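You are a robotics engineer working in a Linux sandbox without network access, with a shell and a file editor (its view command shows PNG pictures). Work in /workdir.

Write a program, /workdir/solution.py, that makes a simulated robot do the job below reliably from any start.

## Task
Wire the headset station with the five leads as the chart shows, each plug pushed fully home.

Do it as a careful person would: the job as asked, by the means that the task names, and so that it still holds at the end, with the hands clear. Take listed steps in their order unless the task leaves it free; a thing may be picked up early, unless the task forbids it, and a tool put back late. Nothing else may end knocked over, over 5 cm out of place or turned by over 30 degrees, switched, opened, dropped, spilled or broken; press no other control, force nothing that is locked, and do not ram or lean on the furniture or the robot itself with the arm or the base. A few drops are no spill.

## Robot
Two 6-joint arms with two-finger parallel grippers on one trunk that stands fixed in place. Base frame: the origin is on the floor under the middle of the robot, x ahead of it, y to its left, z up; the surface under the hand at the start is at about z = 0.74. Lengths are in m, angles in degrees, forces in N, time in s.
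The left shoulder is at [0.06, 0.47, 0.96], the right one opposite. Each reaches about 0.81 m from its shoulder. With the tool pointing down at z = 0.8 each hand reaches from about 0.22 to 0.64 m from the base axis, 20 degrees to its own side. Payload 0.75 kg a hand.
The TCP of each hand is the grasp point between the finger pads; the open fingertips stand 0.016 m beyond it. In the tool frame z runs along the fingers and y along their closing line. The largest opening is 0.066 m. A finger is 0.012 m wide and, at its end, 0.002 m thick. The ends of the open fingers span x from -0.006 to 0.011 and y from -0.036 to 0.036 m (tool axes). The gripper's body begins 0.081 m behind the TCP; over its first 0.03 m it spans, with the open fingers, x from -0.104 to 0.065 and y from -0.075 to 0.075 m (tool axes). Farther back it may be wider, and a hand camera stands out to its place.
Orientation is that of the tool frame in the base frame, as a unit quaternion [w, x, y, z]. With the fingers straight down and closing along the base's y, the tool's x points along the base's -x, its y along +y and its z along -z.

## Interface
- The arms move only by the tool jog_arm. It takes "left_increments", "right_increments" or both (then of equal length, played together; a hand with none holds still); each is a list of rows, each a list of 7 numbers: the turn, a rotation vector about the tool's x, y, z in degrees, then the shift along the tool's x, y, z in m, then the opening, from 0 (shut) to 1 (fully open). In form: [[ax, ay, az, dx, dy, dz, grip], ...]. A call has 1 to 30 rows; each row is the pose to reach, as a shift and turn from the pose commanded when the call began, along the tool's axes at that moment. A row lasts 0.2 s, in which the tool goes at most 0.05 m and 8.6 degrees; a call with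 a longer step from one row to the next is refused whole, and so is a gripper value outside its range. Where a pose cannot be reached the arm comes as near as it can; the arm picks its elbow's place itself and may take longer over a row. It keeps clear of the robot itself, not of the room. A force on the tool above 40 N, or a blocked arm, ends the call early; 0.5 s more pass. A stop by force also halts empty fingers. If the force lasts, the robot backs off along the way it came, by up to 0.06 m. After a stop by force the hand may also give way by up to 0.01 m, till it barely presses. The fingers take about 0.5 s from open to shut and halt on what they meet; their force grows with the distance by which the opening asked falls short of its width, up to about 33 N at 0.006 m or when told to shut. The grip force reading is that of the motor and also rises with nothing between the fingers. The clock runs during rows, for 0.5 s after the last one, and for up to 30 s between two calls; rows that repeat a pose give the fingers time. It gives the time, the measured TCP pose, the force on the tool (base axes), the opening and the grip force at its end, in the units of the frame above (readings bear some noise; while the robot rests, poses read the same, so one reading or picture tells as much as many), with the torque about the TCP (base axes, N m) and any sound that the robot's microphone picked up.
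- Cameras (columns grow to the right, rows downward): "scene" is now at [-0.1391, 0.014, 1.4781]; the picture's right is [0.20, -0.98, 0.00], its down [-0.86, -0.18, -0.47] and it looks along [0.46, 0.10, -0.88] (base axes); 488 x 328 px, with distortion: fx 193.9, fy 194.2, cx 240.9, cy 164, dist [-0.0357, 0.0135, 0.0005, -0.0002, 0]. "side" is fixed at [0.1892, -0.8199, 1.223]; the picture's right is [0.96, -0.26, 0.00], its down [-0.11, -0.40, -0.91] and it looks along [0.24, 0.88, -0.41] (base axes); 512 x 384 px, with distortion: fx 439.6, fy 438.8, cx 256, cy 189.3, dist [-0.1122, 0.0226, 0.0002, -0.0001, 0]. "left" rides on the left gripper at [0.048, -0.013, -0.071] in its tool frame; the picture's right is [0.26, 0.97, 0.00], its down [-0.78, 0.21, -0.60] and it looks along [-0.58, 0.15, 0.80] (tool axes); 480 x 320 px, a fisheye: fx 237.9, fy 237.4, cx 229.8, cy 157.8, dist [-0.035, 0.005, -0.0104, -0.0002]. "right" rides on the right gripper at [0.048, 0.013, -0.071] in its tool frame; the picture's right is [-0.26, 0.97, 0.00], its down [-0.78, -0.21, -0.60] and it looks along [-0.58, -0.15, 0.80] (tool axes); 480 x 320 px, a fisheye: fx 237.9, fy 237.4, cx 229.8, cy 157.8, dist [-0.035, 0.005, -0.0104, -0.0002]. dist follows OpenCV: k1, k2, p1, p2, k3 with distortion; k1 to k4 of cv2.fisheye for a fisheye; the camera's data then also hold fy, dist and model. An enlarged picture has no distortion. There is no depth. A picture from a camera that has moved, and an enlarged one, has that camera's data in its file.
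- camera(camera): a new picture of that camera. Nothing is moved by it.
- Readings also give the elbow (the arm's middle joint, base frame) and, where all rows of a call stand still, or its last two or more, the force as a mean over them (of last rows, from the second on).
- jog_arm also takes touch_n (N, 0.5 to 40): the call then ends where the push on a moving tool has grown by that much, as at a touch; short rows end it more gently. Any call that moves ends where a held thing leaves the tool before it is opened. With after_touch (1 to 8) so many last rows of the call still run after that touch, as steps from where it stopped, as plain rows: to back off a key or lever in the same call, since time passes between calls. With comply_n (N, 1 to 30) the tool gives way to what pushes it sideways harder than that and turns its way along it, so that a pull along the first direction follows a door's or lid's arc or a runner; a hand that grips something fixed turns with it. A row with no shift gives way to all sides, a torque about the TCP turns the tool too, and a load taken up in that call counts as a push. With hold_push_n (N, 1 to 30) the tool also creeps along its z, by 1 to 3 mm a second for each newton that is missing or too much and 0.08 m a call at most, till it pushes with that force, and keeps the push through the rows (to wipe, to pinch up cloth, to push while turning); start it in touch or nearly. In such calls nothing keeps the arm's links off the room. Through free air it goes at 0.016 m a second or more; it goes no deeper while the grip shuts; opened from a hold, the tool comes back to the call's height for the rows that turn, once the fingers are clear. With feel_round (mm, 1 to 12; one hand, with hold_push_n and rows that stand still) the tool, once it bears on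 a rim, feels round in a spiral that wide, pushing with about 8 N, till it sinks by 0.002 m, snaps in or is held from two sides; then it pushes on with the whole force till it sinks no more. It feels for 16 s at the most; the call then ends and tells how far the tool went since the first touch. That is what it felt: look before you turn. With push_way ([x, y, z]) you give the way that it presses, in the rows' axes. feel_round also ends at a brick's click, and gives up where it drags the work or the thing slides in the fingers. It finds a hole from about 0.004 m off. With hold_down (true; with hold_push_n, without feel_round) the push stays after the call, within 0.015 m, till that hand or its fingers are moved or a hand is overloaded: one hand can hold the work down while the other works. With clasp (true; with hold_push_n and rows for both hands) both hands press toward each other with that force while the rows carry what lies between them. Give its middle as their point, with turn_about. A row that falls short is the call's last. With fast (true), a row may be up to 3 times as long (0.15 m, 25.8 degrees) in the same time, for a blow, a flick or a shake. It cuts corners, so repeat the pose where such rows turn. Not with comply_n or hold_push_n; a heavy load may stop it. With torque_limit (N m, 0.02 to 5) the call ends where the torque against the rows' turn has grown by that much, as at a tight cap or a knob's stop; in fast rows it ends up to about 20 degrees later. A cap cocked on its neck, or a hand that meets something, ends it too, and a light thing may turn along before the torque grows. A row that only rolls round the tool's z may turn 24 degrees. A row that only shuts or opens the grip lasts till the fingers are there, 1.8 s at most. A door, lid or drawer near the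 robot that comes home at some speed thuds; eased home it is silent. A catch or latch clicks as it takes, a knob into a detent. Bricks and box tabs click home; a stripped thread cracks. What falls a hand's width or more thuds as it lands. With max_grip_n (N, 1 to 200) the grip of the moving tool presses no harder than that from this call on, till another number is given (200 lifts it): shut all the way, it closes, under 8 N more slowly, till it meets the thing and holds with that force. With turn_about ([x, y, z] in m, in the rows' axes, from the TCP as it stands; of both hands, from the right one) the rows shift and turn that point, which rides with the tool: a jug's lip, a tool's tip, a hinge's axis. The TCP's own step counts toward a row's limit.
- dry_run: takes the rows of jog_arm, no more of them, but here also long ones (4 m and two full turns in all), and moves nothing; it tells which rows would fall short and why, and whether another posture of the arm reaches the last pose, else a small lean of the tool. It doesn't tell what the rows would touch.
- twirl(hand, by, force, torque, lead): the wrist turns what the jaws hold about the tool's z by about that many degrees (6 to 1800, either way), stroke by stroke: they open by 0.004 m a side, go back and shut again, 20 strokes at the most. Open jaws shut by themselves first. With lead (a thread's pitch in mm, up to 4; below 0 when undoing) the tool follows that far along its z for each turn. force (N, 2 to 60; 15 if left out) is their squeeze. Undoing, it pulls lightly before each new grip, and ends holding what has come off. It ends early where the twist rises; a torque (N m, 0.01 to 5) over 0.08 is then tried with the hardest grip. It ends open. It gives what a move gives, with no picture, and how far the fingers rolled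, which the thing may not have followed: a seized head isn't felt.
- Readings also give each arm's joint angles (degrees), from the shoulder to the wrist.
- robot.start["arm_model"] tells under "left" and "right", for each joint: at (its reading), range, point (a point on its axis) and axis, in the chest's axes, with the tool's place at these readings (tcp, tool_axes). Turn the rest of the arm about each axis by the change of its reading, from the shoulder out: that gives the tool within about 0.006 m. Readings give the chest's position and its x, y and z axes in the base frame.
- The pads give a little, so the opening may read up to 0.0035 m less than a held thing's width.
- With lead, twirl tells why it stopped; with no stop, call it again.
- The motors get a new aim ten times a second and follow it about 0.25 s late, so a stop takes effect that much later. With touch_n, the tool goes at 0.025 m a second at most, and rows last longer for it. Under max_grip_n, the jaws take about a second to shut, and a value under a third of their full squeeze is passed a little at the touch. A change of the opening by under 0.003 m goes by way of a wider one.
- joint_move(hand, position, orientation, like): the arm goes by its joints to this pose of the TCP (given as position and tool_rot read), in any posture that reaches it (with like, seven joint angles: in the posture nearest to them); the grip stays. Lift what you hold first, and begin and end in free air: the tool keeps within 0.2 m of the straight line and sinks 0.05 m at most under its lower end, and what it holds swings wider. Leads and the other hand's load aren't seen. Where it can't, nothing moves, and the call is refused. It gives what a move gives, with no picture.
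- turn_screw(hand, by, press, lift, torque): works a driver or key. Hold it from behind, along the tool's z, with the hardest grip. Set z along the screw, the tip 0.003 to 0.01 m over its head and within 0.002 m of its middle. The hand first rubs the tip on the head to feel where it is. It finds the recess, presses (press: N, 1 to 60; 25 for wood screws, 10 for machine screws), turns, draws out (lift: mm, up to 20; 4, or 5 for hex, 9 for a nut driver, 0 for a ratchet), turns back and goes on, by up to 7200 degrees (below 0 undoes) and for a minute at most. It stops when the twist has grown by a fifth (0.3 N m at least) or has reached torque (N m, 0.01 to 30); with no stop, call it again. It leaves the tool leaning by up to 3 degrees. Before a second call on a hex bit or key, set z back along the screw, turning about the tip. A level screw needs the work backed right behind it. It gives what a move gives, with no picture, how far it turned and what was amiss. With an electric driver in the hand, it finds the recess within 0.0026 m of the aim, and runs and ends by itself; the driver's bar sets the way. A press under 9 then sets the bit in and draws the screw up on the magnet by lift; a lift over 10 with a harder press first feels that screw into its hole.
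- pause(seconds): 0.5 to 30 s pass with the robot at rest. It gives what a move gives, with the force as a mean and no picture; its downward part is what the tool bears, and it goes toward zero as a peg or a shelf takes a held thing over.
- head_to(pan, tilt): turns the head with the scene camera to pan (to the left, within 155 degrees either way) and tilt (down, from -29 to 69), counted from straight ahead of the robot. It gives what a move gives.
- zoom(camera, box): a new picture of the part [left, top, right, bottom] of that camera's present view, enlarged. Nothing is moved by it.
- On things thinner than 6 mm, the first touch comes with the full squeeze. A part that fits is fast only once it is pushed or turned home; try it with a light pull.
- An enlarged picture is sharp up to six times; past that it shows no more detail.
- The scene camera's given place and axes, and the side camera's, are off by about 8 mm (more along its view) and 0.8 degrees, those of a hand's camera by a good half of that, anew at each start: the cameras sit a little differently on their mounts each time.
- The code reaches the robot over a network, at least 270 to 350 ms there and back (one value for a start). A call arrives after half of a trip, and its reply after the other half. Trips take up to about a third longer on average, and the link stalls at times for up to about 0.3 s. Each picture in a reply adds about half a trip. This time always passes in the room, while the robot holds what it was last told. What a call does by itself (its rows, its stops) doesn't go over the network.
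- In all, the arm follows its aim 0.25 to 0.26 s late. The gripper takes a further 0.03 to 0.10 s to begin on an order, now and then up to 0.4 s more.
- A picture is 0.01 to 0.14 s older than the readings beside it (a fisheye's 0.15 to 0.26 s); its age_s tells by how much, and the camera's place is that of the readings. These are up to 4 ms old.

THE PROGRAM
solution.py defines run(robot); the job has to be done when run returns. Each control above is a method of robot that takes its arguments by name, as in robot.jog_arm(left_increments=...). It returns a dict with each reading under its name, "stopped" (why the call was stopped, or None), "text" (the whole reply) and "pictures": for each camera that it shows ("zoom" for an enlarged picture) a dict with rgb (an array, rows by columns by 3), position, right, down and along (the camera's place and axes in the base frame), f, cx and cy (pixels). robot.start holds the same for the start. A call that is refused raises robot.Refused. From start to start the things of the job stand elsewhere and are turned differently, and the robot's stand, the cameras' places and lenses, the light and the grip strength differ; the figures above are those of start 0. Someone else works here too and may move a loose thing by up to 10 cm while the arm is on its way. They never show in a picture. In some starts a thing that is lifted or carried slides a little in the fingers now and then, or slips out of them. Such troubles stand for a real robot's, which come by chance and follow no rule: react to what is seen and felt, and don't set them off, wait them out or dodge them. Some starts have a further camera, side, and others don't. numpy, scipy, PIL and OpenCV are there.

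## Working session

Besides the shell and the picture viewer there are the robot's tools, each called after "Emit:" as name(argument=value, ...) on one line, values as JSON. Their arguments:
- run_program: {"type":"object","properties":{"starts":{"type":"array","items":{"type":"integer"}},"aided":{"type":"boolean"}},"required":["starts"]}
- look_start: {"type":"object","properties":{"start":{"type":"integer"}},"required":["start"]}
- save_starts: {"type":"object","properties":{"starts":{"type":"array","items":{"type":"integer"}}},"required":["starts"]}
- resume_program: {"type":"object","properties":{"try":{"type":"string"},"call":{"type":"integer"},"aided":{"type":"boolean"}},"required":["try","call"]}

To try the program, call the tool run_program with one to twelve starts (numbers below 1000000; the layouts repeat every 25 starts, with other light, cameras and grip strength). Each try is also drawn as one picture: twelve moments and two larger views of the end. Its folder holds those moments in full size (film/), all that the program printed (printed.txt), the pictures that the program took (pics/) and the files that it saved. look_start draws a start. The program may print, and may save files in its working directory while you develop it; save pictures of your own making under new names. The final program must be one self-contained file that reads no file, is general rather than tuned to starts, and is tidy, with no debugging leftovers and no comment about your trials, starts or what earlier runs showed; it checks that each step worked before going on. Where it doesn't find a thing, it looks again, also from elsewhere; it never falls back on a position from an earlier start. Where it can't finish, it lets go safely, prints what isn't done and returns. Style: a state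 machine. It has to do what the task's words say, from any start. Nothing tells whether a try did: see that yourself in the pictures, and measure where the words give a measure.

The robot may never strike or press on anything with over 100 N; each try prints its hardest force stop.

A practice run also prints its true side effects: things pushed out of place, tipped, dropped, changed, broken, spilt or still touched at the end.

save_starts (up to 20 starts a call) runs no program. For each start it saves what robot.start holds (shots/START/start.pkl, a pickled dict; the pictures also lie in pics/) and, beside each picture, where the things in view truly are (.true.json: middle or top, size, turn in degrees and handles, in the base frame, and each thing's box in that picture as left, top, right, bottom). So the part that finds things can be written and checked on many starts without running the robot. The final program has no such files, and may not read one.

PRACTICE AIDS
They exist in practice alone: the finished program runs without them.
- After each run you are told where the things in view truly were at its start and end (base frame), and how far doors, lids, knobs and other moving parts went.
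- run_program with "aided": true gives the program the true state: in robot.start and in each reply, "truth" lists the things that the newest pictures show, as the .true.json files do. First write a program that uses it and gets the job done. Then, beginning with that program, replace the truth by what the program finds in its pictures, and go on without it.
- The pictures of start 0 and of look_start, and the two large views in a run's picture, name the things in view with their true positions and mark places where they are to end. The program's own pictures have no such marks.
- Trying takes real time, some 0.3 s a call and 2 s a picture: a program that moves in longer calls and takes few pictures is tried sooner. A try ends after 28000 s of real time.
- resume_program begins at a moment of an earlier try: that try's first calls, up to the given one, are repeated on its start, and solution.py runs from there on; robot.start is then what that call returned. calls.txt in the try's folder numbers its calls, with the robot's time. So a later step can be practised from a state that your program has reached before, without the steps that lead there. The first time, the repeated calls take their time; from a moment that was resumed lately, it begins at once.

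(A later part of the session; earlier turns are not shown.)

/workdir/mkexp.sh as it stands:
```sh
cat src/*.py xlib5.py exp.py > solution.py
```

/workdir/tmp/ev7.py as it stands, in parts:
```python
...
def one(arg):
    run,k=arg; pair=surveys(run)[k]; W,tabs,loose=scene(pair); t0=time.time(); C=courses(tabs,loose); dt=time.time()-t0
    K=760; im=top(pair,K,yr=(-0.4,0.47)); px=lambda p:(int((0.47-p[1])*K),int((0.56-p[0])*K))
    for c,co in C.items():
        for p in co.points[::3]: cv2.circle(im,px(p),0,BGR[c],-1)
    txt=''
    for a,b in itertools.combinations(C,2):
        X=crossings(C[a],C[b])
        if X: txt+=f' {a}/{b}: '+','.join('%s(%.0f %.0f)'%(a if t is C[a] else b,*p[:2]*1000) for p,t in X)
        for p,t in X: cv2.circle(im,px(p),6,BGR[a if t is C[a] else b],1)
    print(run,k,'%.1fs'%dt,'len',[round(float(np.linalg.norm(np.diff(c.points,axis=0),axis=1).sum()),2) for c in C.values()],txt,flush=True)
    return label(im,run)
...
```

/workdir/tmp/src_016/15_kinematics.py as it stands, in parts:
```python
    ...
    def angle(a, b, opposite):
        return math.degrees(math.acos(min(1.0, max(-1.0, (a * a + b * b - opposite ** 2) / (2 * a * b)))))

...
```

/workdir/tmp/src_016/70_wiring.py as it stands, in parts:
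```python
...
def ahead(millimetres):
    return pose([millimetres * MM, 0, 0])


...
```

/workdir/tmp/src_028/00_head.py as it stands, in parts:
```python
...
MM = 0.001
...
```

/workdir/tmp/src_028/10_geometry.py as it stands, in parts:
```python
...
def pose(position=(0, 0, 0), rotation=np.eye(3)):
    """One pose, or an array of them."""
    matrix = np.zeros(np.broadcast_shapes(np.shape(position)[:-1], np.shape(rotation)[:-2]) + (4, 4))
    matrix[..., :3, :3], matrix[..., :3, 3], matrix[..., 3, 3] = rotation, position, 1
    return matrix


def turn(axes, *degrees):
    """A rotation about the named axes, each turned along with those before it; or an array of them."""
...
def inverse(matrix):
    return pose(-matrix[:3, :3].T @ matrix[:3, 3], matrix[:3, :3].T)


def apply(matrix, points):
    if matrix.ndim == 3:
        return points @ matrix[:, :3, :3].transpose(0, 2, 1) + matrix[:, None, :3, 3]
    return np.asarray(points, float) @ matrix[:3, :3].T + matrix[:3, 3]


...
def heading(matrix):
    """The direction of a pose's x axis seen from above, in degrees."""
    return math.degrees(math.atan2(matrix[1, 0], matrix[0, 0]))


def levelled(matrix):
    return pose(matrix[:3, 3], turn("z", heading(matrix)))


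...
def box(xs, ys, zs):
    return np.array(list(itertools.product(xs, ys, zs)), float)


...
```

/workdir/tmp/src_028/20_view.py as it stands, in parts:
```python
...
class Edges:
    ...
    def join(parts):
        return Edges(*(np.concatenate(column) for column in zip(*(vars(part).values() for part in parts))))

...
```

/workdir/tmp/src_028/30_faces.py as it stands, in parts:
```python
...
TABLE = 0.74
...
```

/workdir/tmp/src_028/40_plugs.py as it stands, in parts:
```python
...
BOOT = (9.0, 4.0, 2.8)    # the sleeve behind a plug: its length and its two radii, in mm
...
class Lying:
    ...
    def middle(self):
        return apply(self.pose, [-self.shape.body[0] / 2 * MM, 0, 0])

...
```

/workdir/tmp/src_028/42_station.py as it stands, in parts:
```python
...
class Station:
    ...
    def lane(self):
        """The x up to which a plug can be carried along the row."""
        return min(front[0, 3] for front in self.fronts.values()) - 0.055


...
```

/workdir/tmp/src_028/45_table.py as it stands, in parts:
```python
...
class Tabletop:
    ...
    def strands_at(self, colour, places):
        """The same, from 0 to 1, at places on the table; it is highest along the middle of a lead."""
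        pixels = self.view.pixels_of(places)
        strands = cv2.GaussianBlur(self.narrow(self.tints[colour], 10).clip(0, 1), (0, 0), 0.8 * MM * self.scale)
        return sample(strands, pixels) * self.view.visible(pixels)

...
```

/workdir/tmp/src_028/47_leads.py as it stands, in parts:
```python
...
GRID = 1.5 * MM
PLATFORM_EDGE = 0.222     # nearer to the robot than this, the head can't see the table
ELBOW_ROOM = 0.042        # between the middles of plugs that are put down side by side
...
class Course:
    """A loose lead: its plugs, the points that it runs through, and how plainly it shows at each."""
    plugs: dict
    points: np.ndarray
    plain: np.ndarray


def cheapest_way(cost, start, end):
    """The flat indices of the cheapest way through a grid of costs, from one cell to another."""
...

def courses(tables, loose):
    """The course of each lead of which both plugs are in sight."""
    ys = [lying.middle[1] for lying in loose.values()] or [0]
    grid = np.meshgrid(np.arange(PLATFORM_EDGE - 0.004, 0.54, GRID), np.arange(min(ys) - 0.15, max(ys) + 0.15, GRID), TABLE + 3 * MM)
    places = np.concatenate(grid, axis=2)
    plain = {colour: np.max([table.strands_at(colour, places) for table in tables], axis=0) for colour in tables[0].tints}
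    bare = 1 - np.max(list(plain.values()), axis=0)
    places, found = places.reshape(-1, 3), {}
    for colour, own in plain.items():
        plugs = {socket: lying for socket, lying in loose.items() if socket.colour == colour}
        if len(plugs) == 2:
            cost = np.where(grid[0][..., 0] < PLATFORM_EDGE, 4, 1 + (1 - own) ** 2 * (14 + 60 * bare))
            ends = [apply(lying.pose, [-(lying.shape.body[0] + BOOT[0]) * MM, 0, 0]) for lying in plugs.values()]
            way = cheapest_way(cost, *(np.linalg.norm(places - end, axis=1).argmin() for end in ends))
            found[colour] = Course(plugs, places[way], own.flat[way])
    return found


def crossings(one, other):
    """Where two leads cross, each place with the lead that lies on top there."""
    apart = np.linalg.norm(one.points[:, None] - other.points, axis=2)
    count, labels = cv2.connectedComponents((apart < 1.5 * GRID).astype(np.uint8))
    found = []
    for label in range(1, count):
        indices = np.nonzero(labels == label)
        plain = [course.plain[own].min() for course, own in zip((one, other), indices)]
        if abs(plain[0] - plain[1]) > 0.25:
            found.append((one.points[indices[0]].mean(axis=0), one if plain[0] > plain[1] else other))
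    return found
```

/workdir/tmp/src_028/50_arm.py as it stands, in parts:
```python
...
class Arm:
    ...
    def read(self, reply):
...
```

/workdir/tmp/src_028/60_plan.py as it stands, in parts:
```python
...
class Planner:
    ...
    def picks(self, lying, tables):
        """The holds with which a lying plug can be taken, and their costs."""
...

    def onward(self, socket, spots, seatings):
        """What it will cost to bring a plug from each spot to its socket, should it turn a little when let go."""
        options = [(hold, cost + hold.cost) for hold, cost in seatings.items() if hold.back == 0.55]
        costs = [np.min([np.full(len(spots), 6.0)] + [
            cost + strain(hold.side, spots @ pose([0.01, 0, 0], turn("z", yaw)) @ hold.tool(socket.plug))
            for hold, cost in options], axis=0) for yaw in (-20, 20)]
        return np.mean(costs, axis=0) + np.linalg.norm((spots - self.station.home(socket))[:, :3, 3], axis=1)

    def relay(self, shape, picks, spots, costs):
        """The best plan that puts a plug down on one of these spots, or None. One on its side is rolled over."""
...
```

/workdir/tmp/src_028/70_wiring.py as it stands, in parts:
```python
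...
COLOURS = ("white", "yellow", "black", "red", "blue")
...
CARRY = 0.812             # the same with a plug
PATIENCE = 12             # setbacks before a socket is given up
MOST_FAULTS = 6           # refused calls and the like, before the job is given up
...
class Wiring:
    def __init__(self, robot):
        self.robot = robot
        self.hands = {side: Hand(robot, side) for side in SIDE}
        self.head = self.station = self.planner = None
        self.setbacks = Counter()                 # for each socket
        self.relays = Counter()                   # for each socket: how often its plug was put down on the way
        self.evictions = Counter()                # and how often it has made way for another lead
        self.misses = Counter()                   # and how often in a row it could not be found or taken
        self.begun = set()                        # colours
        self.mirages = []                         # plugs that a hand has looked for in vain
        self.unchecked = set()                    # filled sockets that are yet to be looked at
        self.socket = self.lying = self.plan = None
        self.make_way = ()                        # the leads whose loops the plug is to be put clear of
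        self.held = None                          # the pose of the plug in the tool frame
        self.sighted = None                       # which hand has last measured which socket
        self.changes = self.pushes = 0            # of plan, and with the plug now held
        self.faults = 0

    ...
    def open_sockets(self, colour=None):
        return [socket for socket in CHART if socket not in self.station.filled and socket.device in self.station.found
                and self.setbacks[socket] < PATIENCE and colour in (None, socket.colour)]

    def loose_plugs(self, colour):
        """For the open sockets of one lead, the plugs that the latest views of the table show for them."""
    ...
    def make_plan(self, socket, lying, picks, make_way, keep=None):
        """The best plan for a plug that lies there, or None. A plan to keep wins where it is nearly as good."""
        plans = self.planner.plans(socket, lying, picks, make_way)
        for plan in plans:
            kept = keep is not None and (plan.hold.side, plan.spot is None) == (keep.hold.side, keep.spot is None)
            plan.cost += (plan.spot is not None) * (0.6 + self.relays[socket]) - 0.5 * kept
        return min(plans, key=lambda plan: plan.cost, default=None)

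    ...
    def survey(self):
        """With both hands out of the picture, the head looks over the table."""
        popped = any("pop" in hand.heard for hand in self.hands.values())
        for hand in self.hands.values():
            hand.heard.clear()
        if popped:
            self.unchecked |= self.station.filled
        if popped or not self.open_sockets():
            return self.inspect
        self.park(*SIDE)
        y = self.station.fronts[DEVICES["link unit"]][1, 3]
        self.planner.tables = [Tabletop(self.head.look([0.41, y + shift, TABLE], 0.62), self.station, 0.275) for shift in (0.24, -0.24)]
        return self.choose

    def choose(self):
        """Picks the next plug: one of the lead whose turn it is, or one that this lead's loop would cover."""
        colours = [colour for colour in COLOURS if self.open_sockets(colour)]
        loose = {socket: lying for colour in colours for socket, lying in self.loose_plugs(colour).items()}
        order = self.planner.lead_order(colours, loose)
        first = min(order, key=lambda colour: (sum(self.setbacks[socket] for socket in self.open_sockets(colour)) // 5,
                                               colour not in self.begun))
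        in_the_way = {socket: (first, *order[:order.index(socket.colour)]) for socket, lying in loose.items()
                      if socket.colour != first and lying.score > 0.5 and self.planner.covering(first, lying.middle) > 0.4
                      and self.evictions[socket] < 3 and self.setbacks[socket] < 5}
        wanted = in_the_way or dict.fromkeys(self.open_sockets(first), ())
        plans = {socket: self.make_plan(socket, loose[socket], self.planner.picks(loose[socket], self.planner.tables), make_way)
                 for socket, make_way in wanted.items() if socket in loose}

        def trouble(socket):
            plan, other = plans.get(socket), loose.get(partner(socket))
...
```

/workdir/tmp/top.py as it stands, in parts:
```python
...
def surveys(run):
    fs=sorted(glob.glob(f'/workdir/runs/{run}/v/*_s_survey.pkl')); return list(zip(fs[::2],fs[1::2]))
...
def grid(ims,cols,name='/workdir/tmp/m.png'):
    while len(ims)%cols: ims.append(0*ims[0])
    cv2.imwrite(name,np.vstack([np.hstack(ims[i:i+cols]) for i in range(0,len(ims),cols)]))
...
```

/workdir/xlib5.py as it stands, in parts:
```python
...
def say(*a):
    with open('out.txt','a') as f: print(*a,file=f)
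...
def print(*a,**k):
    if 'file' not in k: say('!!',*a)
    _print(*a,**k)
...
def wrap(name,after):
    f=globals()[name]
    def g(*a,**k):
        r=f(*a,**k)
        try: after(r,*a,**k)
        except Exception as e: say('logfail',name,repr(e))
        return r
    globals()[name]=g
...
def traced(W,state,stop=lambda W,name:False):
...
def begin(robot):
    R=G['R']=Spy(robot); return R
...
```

```bash
cd /workdir; python3 - <<'E'
import re
p='src/47_leads.py'; s=open(p).read()
a=s.index('def courses(tables, loose):')
s=s[:a]+'''def courses(tables, loose):
    """The course of each lead that can be followed from one of its plugs to the other."""
    ys = [lying.middle[1] for lying in loose.values()] or [0]
    places = np.dstack(np.meshgrid(np.arange(PLATFORM_EDGE - 0.004, 0.54, GRID),
                                   np.arange(min(ys) - 0.15, max(ys) + 0.15, GRID), TABLE + 3 * MM))
    plain = {colour: np.max([table.strands_at(colour, places) for table in tables], axis=0) for colour in tables[0].tints}
    plain = {colour: np.minimum(own / max(np.percentile(own, 99.8), 0.25), 1) for colour, own in plain.items()}
    bare, found = 1 - np.max(list(plain.values()), axis=0), []
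    for colour, own in plain.items():
        plugs = {socket: lying for socket, lying in loose.items() if socket.colour == colour}
        if len(plugs) < 2:
            continue
        ends = [levelled(lying.pose @ ahead(-lying.shape.body[0] - BOOT[0])) for lying in plugs.values()]
        along, across, _ = np.moveaxis(apply(inverse(levelled(np.mean(ends, axis=0))), places), -1, 0)
        short_cut = (along > -0.07) & (np.abs(across) < GRID)
        cost = np.where(places[..., 0] < PLATFORM_EDGE, 4, 1 + (1 - own) ** 2 * (14 + 60 * bare)) + 1000 * short_cut
        way = cheapest_way(cost, *(np.linalg.norm(places - end[:3, 3], axis=2).argmin() for end in ends))
        course = Course(colour, plugs, places.reshape(-1, 3)[way], own.flat[way])
        if np.linalg.norm(np.diff(course.points, axis=0), axis=1).sum() < 0.5 and course.plain.mean() > 0.5:
            found.append(course)
    return found


def crossings(one, other):
    """Where two leads cross, each place with the colour that lies on top there."""
    apart = np.linalg.norm(one.points[:, None] - other.points, axis=2)
    count, labels = cv2.connectedComponents((apart < 1.5 * GRID).astype(np.uint8))
    found = []
    for label in range(1, count):
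        indices = np.nonzero(labels == label)
        plain = [course.plain[own].min() for course, own in zip((one, other), indices)]
        if abs(plain[0] - plain[1]) > 0.25:
            found.append((one.points[indices[0]].mean(axis=0), (one if plain[0] > plain[1] else other).colour))
    return found


def parting(one, other):
    """For leads that are hooked through each other, the next move: a plug's socket, and its step; else None.

    Their four plugs fan out from the crossings. Of the two inner ones, the upper is lifted over the lower,
    once for each crossing. Before that, room is made between the lower and the outer one beyond it.
    """
    crossed, plugs = crossings(one, other), one.plugs | other.plugs
    if len(crossed) != 1 and len({top for _, top in crossed}) < 2:
        return None
    centre = np.mean([place for place, _ in crossed], axis=0)
    spokes = {socket: complex(*(lying.middle - centre)[:2]) for socket, lying in plugs.items()}
    fan = sorted(plugs, key=lambda socket: np.angle(spokes[socket]))
    if fan[1].colour == fan[2].colour:
        return None
    _, top = min(crossed, key=lambda crossing: sum(np.linalg.norm(crossing[0] - plugs[socket].middle) for socket in fan[1:3]))
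    _, upper, lower, outer = fan if fan[1].colour == top else fan[::-1]
    radius, slots = (abs(spokes[lower]) + abs(spokes[outer])) / 2, min(len(crossed), 2) + 1
    span, gap = (np.angle(spokes[socket] / spokes[outer]) for socket in (upper, lower))
    room = min(ELBOW_ROOM / radius, abs(span) / (slots + 1)) * np.sign(span)
    if abs(room) * radius < 0.7 * ELBOW_ROOM:
        socket, swing = outer, span - (slots + 1) * ELBOW_ROOM / radius * np.sign(span)
    elif gap / room < slots - 0.5:
        socket, swing = lower, slots * room
    else:
        socket, swing = upper, gap * (slots - 1) / slots
    bearing = turn("z", math.degrees(np.angle(spokes[outer]) + swing))
    return socket, pose((centre + radius * bearing[:, 0] - plugs[socket].middle) * [1, 1, 0], bearing)
'''
s=s.replace('''    """A loose lead: its plugs, the points that it runs through, and how plainly it shows at each."""
    plugs: dict''','''    """A loose lead: its plugs, the points that it runs through, and how plainly it shows at each."""
    colour: str
    plugs: dict''')
open(p,'w').write(s)

p='src/60_plan.py'; s=open(p).read()
s=s.replace('''    def onward(self, socket, spots, seatings):''','''    def stepped(self, lying, step):
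        """Poses in which a plug might be put down, shifted and headed about as a step says, and their costs."""
        length, _, height = lying.shape.body
        back, yaw, _ = box(np.arange(0, 0.09, 0.01), (-20, -10, 0, 10, 20), [0]).T
        middles = (lying.middle + step[:3, 3]) * [1, 1, 0] + [0, 0, TABLE + height / 2 * MM] - back[:, None] * step[:3, 0]
        spots = pose(middles, turn("z", heading(step) + yaw)) @ ahead(length / 2)
        return spots, np.where(spots[:, 0, 3] < self.station.lane() + 0.02, 25 * back + np.abs(yaw) / 30, math.inf)

    def onward(self, socket, spots, seatings):''')
open(p,'w').write(s)

p='src/70_wiring.py'; s=open(p).read()
s=s.replace('''PATIENCE = 12 ''','''PARTINGS = 12             # moves that may be spent on parting hooked leads
PATIENCE = 12 ''')
s=s.replace('''        self.held = None                          # the pose of''','''        self.partings = PARTINGS                  # what is left of them
        self.step = None                          # by which the plug is to be moved, to part two leads
        self.held = None                          # the pose of''')
s=s.replace('''        plans = self.planner.plans(socket, lying, picks, make_way)
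''','''        if self.step is not None:
            return self.planner.relay(lying.shape, picks, *self.planner.stepped(lying, self.step))
        plans = self.planner.plans(socket, lying, picks, make_way)
''')
s=s.replace('''for shift in (0.24, -0.24)]
        return self.choose
''','''for shift in (0.24, -0.24)]
        return self.choose if self.partings is None else self.part

    def part(self):
        """Before the wiring begins, leads that are hooked through each other are parted, plug by plug."""
        loose = {socket: lying for colour in COLOURS if self.open_sockets(colour) for socket, lying in self.loose_plugs(colour).items()}
        moves = [parting(*pair) for pair in itertools.combinations(courses(self.planner.tables, loose), 2)]
        for self.socket, self.step in filter(None, moves if self.partings > 0 else ()):
            self.lying, self.changes = loose[self.socket], 0
            self.plan = self.make_plan(self.socket, self.lying, self.planner.picks(self.lying, self.planner.tables), ())
            if self.plan is not None and self.misses[self.socket] < 3:
                self.partings -= 1
                return self.sight_socket
        self.partings = self.step = None
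        for record in (self.setbacks, self.relays, self.misses, self.begun):
            record.clear()
        return self.choose
''')
open(p,'w').write(s)

p='tmp/ev7.py'; s=open(p).read()
s=s.replace("C=courses(tabs,loose);","C={c.colour:c for c in courses(tabs,loose)};")
s=s.replace("(a if t is C[a] else b,*p[:2]*1000)","(t,*p[:2]*1000)").replace("BGR[a if t is C[a] else b]","BGR[t]")
s=s.replace("""    print(run,k,""","""        m=parting(C[a],C[b])
        if m:
            l=loose[m[0]]; cv2.arrowedLine(im,px(l.middle),px(l.middle+m[1][:3,3]),(0,255,255),1); txt+=' MOVE %s %s %.0f'%(m[0].colour,(m[1][:2,3]*1000).round(),heading(m[1]))
    print(run,k,""").replace("[round(float(np.linalg.norm(np.diff(c.points,axis=0),axis=1).sum()),2) for c in C.values()]","' '.join('%s%.2f/%.2f'%(k[:3],np.linalg.norm(np.diff(c.points,axis=0),axis=1).sum(),c.plain.mean()) for k,c in C.items())")
open(p,'w').write(s)
E
cat dev.py | head -20; export OMP_NUM_THREADS=1 OPENBLAS_NUM_THREADS=1; python3 tmp/ev7.py '027_start2,027_start23,027_start0,02[1356]_start11,027_start24,02[1356]_start3,02[1356]_start10,02[1356]_start22,02[1356]_start2,02[1356]_start23,02[1356]_start0' 2>&1 | tail -30
```

```text
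import glob,pickle,time,sys,os
for _f in sorted(glob.glob('/workdir/src/*.py')): exec(compile(open(_f).read(),_f,'exec'))
from mont import mont
np.set_printoptions(precision=2,suppress=True,linewidth=200)
def load(f): return pickle.load(open(f,'rb'))
def six(T): return step_of(T)/spread(1,1)
def bgr(v,gain=1.4): return np.clip(v.rgb*gain,0,255).astype(np.uint8)[...,::-1].copy()
def draw(im,v,P,col=(0,255,0),k=1):
    for u,w in v.project(P):
        if abs(u)<5000 and abs(w)<5000: cv2.circle(im,(int(((u+.5)*k-.5)*16),int(((w+.5)*k-.5)*16)),8,col,-1,cv2.LINE_AA,4)
def loads(f):
    out=[]
    with open(f,'rb') as h:
        while True:
            try: out.append(pickle.load(h))
            except EOFError: return out
PLUGS={p.name:p for p in (USB_A,USB_C,HDMI,RJ45,BARREL)}
def review(pk,vars_):
    v=View.__new__(View); v.__dict__.update(vars_); v.rgb=cv2.imread(pk[:-4]+'.jpg')[...,::-1].astype(np.float32)
    v.smooth=cv2.GaussianBlur(v.rgb,(0,0),0.9); v.grey=v.smooth.mean(2); v.hidden=np.unpackbits(vars_['hidden'])[:v.height*v.width].reshape(v.height,v.width).copy(); return v
027_start23 0 0.3s len blu0.30/0.82 red0.34/0.92 yel0.33/0.86 whi0.33/0.92 bla0.38/0.84  white/black: black(298 133),white(272 116) MOVE white [32. 72.] -6
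027_start2 0 0.3s len blu0.33/1.00 red0.34/0.97 yel0.34/0.93 whi0.35/0.92 bla0.38/0.92  red/yellow: yellow(399 -230),red(355 -254) MOVE red [14. 76.] 5 white/black: black(289 31),white(258 24) MOVE white [14. 56.] -0
027_start0 0 0.3s len blu0.29/0.83 red0.34/1.00 yel0.32/0.98 whi0.34/0.99 bla0.39/0.92  white/black: white(349 26),white(287 15)
025_start11 0 0.3s len blu0.32/1.00 red0.34/0.86 yel0.32/0.93 whi0.34/0.87  yellow/white: white(367 -45),yellow(346 -53) MOVE yellow [22. 75.] 1
027_start24 0 0.3s len blu0.34/0.98 red0.31/0.86 yel0.33/0.97 whi0.35/0.92 bla0.39/0.97  white/black: white(325 56),black(278 72) MOVE black [ 13. -76.] -5
021_start3 0 0.3s len blu0.34/0.99 red0.35/0.96 yel0.33/0.98 whi0.31/0.76 bla0.39/0.99  yellow/white: yellow(285 71),yellow(247 62)
025_start10 0 0.3s len blu0.34/1.00 red0.29/0.80 yel0.33/0.91 whi0.35/0.84 bla0.41/0.99  red/yellow: yellow(330 -173) MOVE red [-69.  28.] -151
026_start22 0 0.4s len blu0.33/1.00 red0.34/0.89 yel0.33/0.93 whi0.36/0.78 bla0.37/0.82  yellow/white: yellow(376 23),yellow(303 35)
023_start2 0 0.3s len blu0.33/1.00 red0.34/0.97 yel0.34/0.93 whi0.34/0.91 bla0.38/0.92  red/yellow: yellow(398 -232),red(353 -255) MOVE red [15. 76.] 5 white/black: black(288 29),white(260 24) MOVE white [15. 54.] -1
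026_start23 0 0.3s len blu0.29/0.82 red0.34/0.93 yel0.33/0.90 whi0.33/0.92 bla0.38/0.83  white/black: black(298 134),white(272 117) MOVE white [32. 71.] -7
021_start0 0 0.3s len blu0.29/0.83 red0.34/1.00 yel0.32/0.98 whi0.34/0.99 bla0.40/0.92  white/black: white(347 26),white(287 15)
```

View /workdir/tmp/m.png

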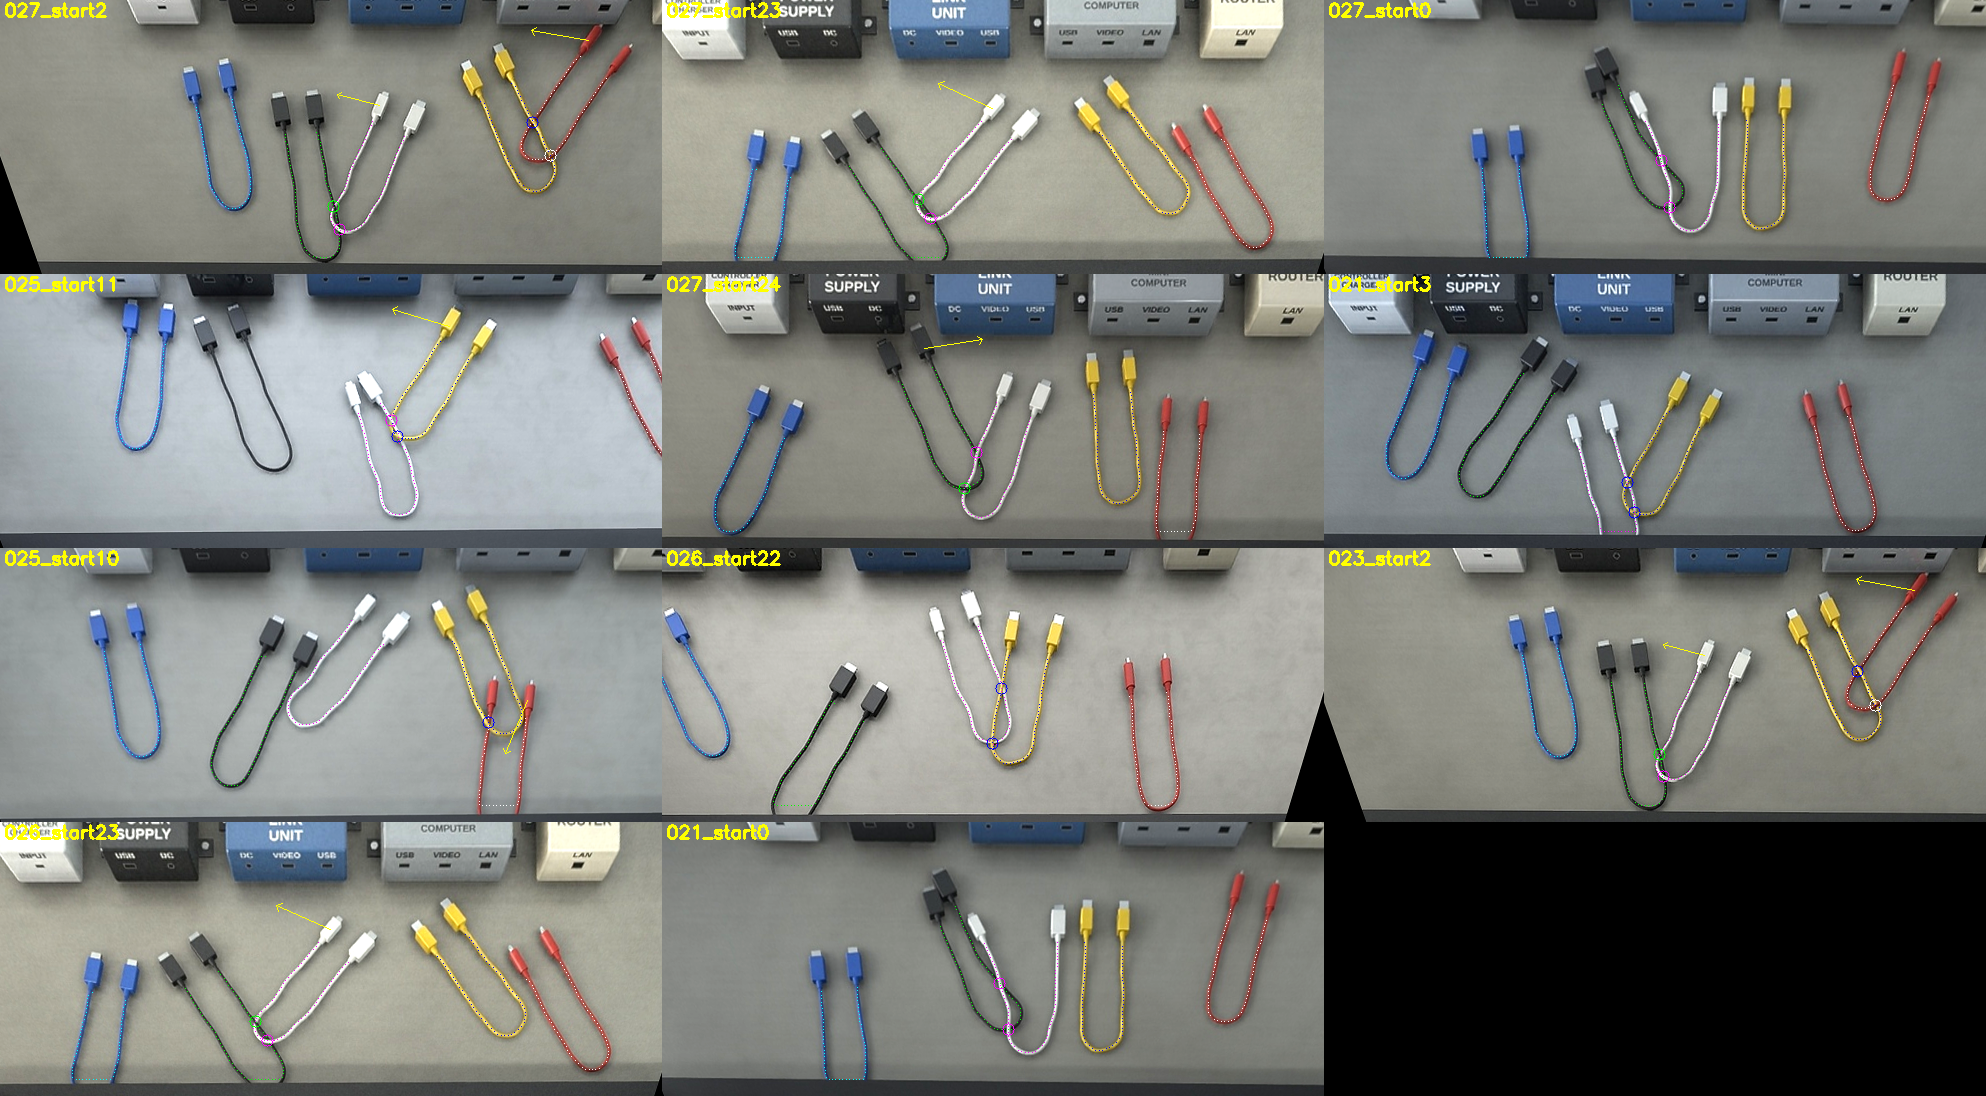

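```bash
cd /workdir; python3 - <<'E'
p='src/47_leads.py'; s=open(p).read()
s=s.replace('''    if fan[1].colour == fan[2].colour:
        return None
''','''    if fan[1].colour == fan[2].colour or sorted(map(abs, spokes.values()))[1] < 0.07:
        return None
''')
open(p,'w').write(s)
open('xlib5.py','a').write('''
def _part(r,one,other):
    X=crossings(one,other)
    if X: say('     cross',one.colour,other.colour,[(t,(p[:2]/MM).round().tolist()) for p,t in X],'MOVE',r and (str(r[0]),r[1][:2,3]/MM,round(heading(r[1]))))
wrap('parting',_part)
''')
E
cat > exp.py <<'E'
def run(robot):
    W=Wiring(begin(robot)); traced(W,W.calibrate,lambda W,n:n=='choose')
E
sh mkexp.sh
```

```text
(no output)
```

Emit:
run_program(starts=[23,2,11,24], aided=true)

```text
start 23: the program ran to its end; ended at 309 s after 112 calls; force stops 0; side effects: none; picture: runs/029_start23/film.png
truly, at the start (base frame, m): white lead middle [0.329, 0.082, 0.744]; white plug middle [0.418, 0.038, 0.744], turned -130.0 degrees; white plug middle [0.395, -0.003, 0.745], turned -132.0 degrees; red lead middle [0.3, -0.281, 0.743]; red plug middle [0.376, -0.209, 0.746], turned -60.0 degrees; red plug middle [0.4, -0.251, 0.746], turned -60.0 degrees; black lead middle [0.282, 0.159, 0.743]; black plug middle [0.365, 0.244, 0.745], turned -56.0 degrees; black plug middle [0.392, 0.204, 0.746], turned -55.0 degrees; blue lead middle [0.26, 0.344, 0.743]; blue plug middle [0.365, 0.348, 0.745], turned -101.0 degrees; blue plug middle [0.355, 0.301, 0.745], turned -101.0 degrees; yellow lead middle [0.339, -0.168, 0.743]; yellow plug middle [0.406, -0.087, 0.746], turned -53.0 degrees; yellow plug middle [0.435, -0.125, 0.746], turned -52.0 degrees; wiring chart middle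 [0.734, -0.001, 0.873], turned -87.0 degrees
truly, at the end (base frame, m): white lead middle [0.305, 0.078, 0.745]; white plug middle [0.404, 0.047, 0.744], turned -115.0 degrees; white plug middle [0.382, 0.011, 0.745], turned -117.0 degrees; red lead middle [0.3, -0.281, 0.743]; red plug middle [0.376, -0.209, 0.746], turned -60.0 degrees; red plug middle [0.4, -0.251, 0.746], turned -60.0 degrees; black lead middle [0.286, 0.137, 0.743]; black plug middle [0.363, 0.243, 0.745], turned -59.0 degrees; black plug middle [0.42, 0.083, 0.745], turned -107.0 degrees; blue lead middle [0.26, 0.344, 0.743]; blue plug middle [0.365, 0.348, 0.745], turned -101.0 degrees; blue plug middle [0.355, 0.301, 0.745], turned -101.0 degrees; yellow lead middle [0.339, -0.168, 0.743]; yellow plug middle [0.406, -0.087, 0.746], turned -53.0 degrees; yellow plug middle [0.435, -0.125, 0.746], turned -52.0 degrees
black lead, mini computer VIDEO: the fingers don't get down beside the plug

start 2: the program ran to its end; ended at 323 s after 116 calls; force stops 0; side effects: none; picture: runs/029_start2/film.png
truly, at the start (base frame, m): white lead middle [0.322, -0.01, 0.744]; white plug middle [0.423, -0.027, 0.744], turned -112.0 degrees; white plug middle [0.408, -0.073, 0.745], turned -114.0 degrees; red lead middle [0.415, -0.265, 0.744]; red plug middle [0.513, -0.304, 0.746], turned -125.0 degrees; red plug middle [0.486, -0.342, 0.746], turned -127.0 degrees; black lead middle [0.303, 0.06, 0.744]; black plug middle [0.417, 0.104, 0.745], turned -79.0 degrees; black plug middle [0.42, 0.059, 0.745], turned -81.0 degrees; blue lead middle [0.356, 0.176, 0.743]; blue plug middle [0.451, 0.222, 0.745], turned -77.0 degrees; blue plug middle [0.462, 0.175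, 0.745], turned -77.0 degrees; yellow lead middle [0.378, -0.215, 0.744]; yellow plug middle [0.458, -0.148, 0.746], turned -63.0 degrees; yellow plug middle [0.481, -0.19, 0.747], turned -65.0 degrees; wiring chart middle [0.793, -0.081, 0.873], turned -86.0 degrees
truly, at the end (base frame, m): white lead middle [0.325, -0.008, 0.745]; white plug middle [0.428, -0.032, 0.744], turned -110.0 degrees; white plug middle [0.404, -0.071, 0.745], turned -114.0 degrees; red lead middle [0.371, -0.264, 0.745]; red plug middle [0.474, -0.287, 0.746], turned -112.0 degrees; red plug middle [0.456, -0.321, 0.746], turned -109.0 degrees; black lead middle [0.321, 0.042, 0.743]; black plug middle [0.417, 0.104, 0.745], turned -82.0 degrees; black plug middle [0.451, 0.0, 0.745], turned -102.0 degrees; blue lead middle [0.356, 0.176, 0.743]; blue plug middle [0.451, 0.222, 0.745], turned -77.0 degrees; blue plug middle [0.462, 0.175, 0.745], turned -77.0 degrees; yellow lead middle [0.375, -0.226, 0.743]; yellow plug middle [0.457, -0.149, 0.746], turned -65.0 degrees; yellow plug middle [0.487, -0.259, 0.746], turned -96.0 degrees

start 11: the program ran to its end; ended at 55 s after 24 calls; force stops 0; side effects: none; picture: runs/029_start11/film.png
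truly, at the start (base frame, m): white lead middle [0.308, -0.042, 0.743]; white plug middle [0.396, 0.005, 0.744], turned -73.0 degrees; white plug middle [0.408, -0.018, 0.746], turned -58.0 degrees; red lead middle [0.376, -0.404, 0.743]; red plug middle [0.456, -0.336, 0.746], turned -63.0 degrees; red plug middle [0.478, -0.379, 0.746], turned -63.0 degrees; black lead middle [0.38, 0.137, 0.743]; black plug middle [0.48, 0.202, 0.745], turned -69.0 degrees; black plug middle [0.497, 0.157, 0.745], turned -69.0 degrees; blue lead middle [0.4, 0.29, 0.743]; blue plug middle [0.504, 0.301, 0.745], turned -97.0 degrees; blue plug middle [0.498, 0.253, 0.745], turned -97.0 degrees; yellow lead middle [0.398, -0.092, 0.745]; yellow plug middle [0.496, -0.126, 0.746], turned -121.0 degrees; yellow plug middle [0.473, -0.168, 0.746], turned -123.0 degrees
truly, at the end (base frame, m): white lead middle [0.308, -0.042, 0.743]; white plug middle [0.396, 0.005, 0.744], turned -73.0 degrees; white plug middle [0.408, -0.018, 0.746], turned -58.0 degrees; red lead middle [0.376, -0.404, 0.743]; red plug middle [0.456, -0.336, 0.746], turned -63.0 degrees; red plug middle [0.478, -0.379, 0.746], turned -63.0 degrees; black lead middle [0.38, 0.137, 0.743]; black plug middle [0.48, 0.202, 0.745], turned -69.0 degrees; black plug middle [0.497, 0.157, 0.745], turned -69.0 degrees; blue lead middle [0.4, 0.29, 0.743]; blue plug middle [0.504, 0.301, 0.745], turned -97.0 degrees; blue plug middle [0.498, 0.253, 0.745], turned -97.0 degrees; yellow lead middle [0.398, -0.092, 0.745]; yellow plug middle [0.496, -0.126, 0.746], turned -121.0 degrees; yellow plug middle [0.473, -0.168, 0.746], turned -123.0 degrees

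start 24: the program ran to its end; ended at 200 s after 71 calls; force stops 0; side effects: none; picture: runs/029_start24/film.png
truly, at the start (base frame, m): white lead middle [0.312, 0.041, 0.743]; white plug middle [0.414, 0.029, 0.745], turned -110.0 degrees; white plug middle [0.4, -0.018, 0.745], turned -112.0 degrees; red lead middle [0.279, -0.199, 0.743]; red plug middle [0.383, -0.183, 0.746], turned -95.0 degrees; red plug middle [0.379, -0.231, 0.746], turned -95.0 degrees; black lead middle [0.356, 0.108, 0.744]; black plug middle [0.451, 0.18, 0.745], turned -64.0 degrees; black plug middle [0.472, 0.137, 0.745], turned -66.0 degrees; blue lead middle [0.287, 0.369, 0.743]; blue plug middle [0.391, 0.351, 0.745], turned -113.0 degrees; blue plug middle [0.372, 0.307, 0.745], turned -113.0 degrees; yellow lead middle [0.333, -0.119, 0.743]; yellow plug middle [0.432, -0.086, 0.746], turned -85.0 degrees; yellow plug middle [0.437, -0.133, 0.746], turned -85.0 degrees; wiring chart middle [0.739, -0.016, 0.873], turned -88.0 degrees
truly, at the end (base frame, m): white lead middle [0.313, 0.061, 0.743]; white plug middle [0.423, 0.097, 0.744], turned -84.0 degrees; white plug middle [0.395, -0.014, 0.745], turned -113.0 degrees; red lead middle [0.279, -0.199, 0.743]; red plug middle [0.383, -0.183, 0.746], turned -95.0 degrees; red plug middle [0.379, -0.231, 0.746], turned -95.0 degrees; black lead middle [0.312, 0.103, 0.744]; black plug middle [0.414, 0.159, 0.745], turned -73.0 degrees; black plug middle [0.428, 0.129, 0.746], turned -68.0 degrees; blue lead middle [0.287, 0.369, 0.743]; blue plug middle [0.391, 0.351, 0.745], turned -113.0 degrees; blue plug middle [0.372, 0.307, 0.745], turned -113.0 degrees; yellow lead middle [0.333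, -0.119, 0.743]; yellow plug middle [0.432, -0.086, 0.746], turned -85.0 degrees; yellow plug middle [0.437, -0.133, 0.746], turned -85.0 degrees
```

```bash
cd /workdir; for s in 23 2 11 24; do echo == $s; grep -E "cross|sight_socket|!!|END" runs/029_start$s/out.txt | cut -c1-230; done; grep loose runs/029_start11/out.txt
cat > tmp/seq.py <<'E'
import sys; sys.path.insert(0,'/workdir/tmp')
from top import *
ims=[]
for a in sys.argv[1:]:
    run,y0=a.split(':'); y0=float(y0)
    ims+=[label(top(p,900,yr=(y0-0.18,y0+0.18)),run[4:]+' '+str(i)) for i,p in enumerate(surveys(run))]
grid(ims[:24],6)
E
python3 tmp/seq.py 029_start23:0.1 029_start2:-0.12 029_start24:0.07 029_start11:-0.05
```

```text
== 23
     cross white black [('black', [298.0, 134.0]), ('white', [272.0, 116.0])] MOVE ('white lead, charger INPUT', array([30.8, 72. ]), -7)
[24 t54 r46] sight_socket white lead, charger INPUT Hold(side='left', tilt=21, back=0.55) cost 1.01 spot [444.2 106.2] lying [430.7  25.2 744.4] -36
     cross white black [('black', [277.0, 148.0]), ('white', [248.0, 127.0])] MOVE ('black lead, mini computer VIDEO', array([  40.6, -125.8]), -23)
[39 t99 r79] sight_socket black lead, mini computer VIDEO Hold(side='left', tilt=18, back=0.75) cost 0.97 spot [429.3  66.1] lying [388.6 204.8 745.6] 24
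!! black lead, mini computer VIDEO: the fingers don't get down beside the plug
     cross white black [('black', [277.0, 148.0]), ('white', [248.0, 127.0])] MOVE ('black lead, mini computer VIDEO', array([  39.1, -125.5]), -23)
[51 t134 r105] sight_socket black lead, mini computer VIDEO Hold(side='left', tilt=6, back=1.27) cost 1.18 spot [428.3  66.7] lying [389.1 205.1 745.6] 24
     cross white black [('white', [259.0, 91.0])] MOVE ('white lead, charger INPUT', array([-19.3, -65.1]), -19)
[67 t178 r142] sight_socket white lead, charger INPUT Hold(side='left', tilt=18, back=0.55) cost 1.16 spot [412.6  37.9] lying [432.3 104.6 744.4] -12
     cross white black [('white', [292.0, 96.0]), ('black', [243.0, 86.0])] MOVE ('white lead, charger INPUT', array([18.1, 91.2]), 16)
[82 t222 r176] sight_socket white lead, charger INPUT Hold(side='left', tilt=21, back=0.75) cost 0.73 spot [434.3 140.2] lying [415.5  39.4 744.4] -24
     cross white black [('white', [259.0, 91.0])] MOVE ('white lead, charger INPUT', array([-18.4, -92.3]), -19)
[97 t266 r208] sight_socket white lead, charger INPUT Hold(side='left', tilt=21, back=0.55) cost 0.18 spot [415.3  36.8] lying [434.4 135.1 744.4] 6
     cross white black [('white', [306.0, 98.0]), ('white', [250.0, 86.0])] MOVE None
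END 112 307.8 238.3037509918213
== 2
     cross red yellow [('yellow', [400.0, -230.0]), ('red', [354.0, -254.0])] MOVE ('red lead, power supply DC', array([14.3, 75.8]), 5)
     cross white black [('black', [288.0, 31.0]), ('white', [259.0, 25.0])] MOVE ('white lead, charger INPUT', array([14.2, 53.8]), -1)
[24 t54 r46] sight_socket red lead, power supply DC Hold(side='right', tilt=12, back=1.65) cost 2.25 spot [ 494.5 -230.9] lying [ 518.1 -311.8  745.9] -30
     cross red yellow [('yellow', [370.0, -229.0]), ('red', [301.0, -233.0])] MOVE ('yellow lead, router LAN', array([ 14.9, -70.3]), -13)
     cross white black [('black', [288.0, 31.0]), ('white', [259.0, 25.0])] MOVE ('white lead, charger INPUT', array([13.9, 53.8]), -1)
[39 t98 r81] sight_socket yellow lead, router LAN Hold(side='right', tilt=15, back=0.55) cost 0.81 spot [ 486.4 -266. ] lying [ 471.2 -188.2  746.4] 18
     cross red yellow [('red', [305.0, -227.0])] MOVE ('red lead, power supply DC', array([ -7.8, -59.4]), -22)
     cross white black [('black', [288.0, 31.0]), ('white', [259.0, 25.0])] MOVE ('white lead, charger INPUT', array([14.1, 53.8]), -1)
[54 t142 r116] sight_socket red lead, power supply DC Hold(side='right', tilt=15, back=0.55) cost 1.34 spot [ 480.2 -297.4] lying [ 489.1 -232.3  745.9] 0
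     cross red yellow [('red', [400.0, -256.0]), ('red', [303.0, -232.0])] MOVE None
     cross white black [('black', [288.0, 31.0]), ('white', [259.0, 25.0])] MOVE ('white lead, charger INPUT', array([13.9, 53.8]), -1)
[69 t184 r148] sight_socket white lead, charger INPUT Hold(side='left', tilt=24, back=0.55) cost 0.97 spot [446.   24.9] lying [430.8 -34.4 744.4] -24
     cross red yellow [('red', [400.0, -256.0]), ('red', [303.0, -231.0])] MOVE None
     cross white black [('black', [306.0, 38.0]), ('white', [260.0, 18.0])] MOVE ('black lead, mini computer VIDEO', array([  5.3, -72.3]), -14)
[84 t230 r182] sight_socket black lead, mini computer VIDEO Hold(side='left', tilt=24, back=0.36) cost 1.10 spot [448.4 -13.6] lying [443.6  62.6 745.6] 0
     cross red yellow [('red', [400.0, -256.0]), ('red', [303.0, -233.0])] MOVE None
     cross white black [('white', [267.0, -0.0])] MOVE ('white lead, charger INPUT', array([-12.9, -65. ]), -15)
[100 t276 r217] sight_socket white lead, charger INPUT Hold(side='left', tilt=30, back=0.55) cost 1.54 spot [436.5 -44.2] lying [449.8  22.8 744.4] -6
     cross red yellow [('red', [400.0, -255.0]), ('red', [303.0, -233.0])] MOVE None
     cross white black [('white', [327.0, 11.0]), ('white', [266.0, -0.0])] MOVE None
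END 116 321.5 251.3018741607666
== 11
     cross yellow white [('white', [368.0, -43.0]), ('yellow', [348.0, -51.0])] MOVE None
END 24 53.3 44.34274196624756
== 24
     cross white black [('white', [322.0, 56.0]), ('black', [278.0, 70.0])] MOVE ('black lead, mini computer VIDEO', array([ 13.7, -75.2]), -5)
[24 t53 r48] sight_socket black lead, mini computer VIDEO Hold(side='left', tilt=21, back=1.27) cost 2.06 spot [441.5  51.2] lying [476.4 130.1 745.6] 24
     cross white black [('white', [309.0, 63.0]), ('black', [242.0, 55.0])] MOVE ('white lead, charger INPUT', array([17.2, 73. ]), 13)
[40 t106 r87] sight_socket white lead, charger INPUT Hold(side='left', tilt=21, back=0.55) cost 0.62 spot [442.3  96. ] lying [424.2  14.2 744.4] -24
     cross white black [('black', [246.0, 51.0])] MOVE ('black lead, mini computer VIDEO', array([-12.1,  60.6]), 22)
[55 t152 r123] sight_socket black lead, mini computer VIDEO Hold(side='left', tilt=21, back=0.55) cost 1.17 spot [431.5 125.3] lying [444.7  57.  745.6] -6
     cross white black [('black', [335.0, 83.0]), ('black', [249.0, 46.0])] MOVE None
END 71 198.6 156.41707563400269
     loose white USB-C(398 8 18 0.94) USB-A(409 -15 36 0.72)
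     loose yellow RJ45(491 -119 -30 0.91) RJ45(467 -159 -30 0.96)
     loose black HDMI(473 199 18 0.98) HDMI(518 -147 -36 0.75)
     loose red barrel(456 -326 24 1.00) barrel(478 -368 30 0.99)
     loose blue USB-A(499 298 -6 1.00) USB-A(492 252 -6 1.00)
```

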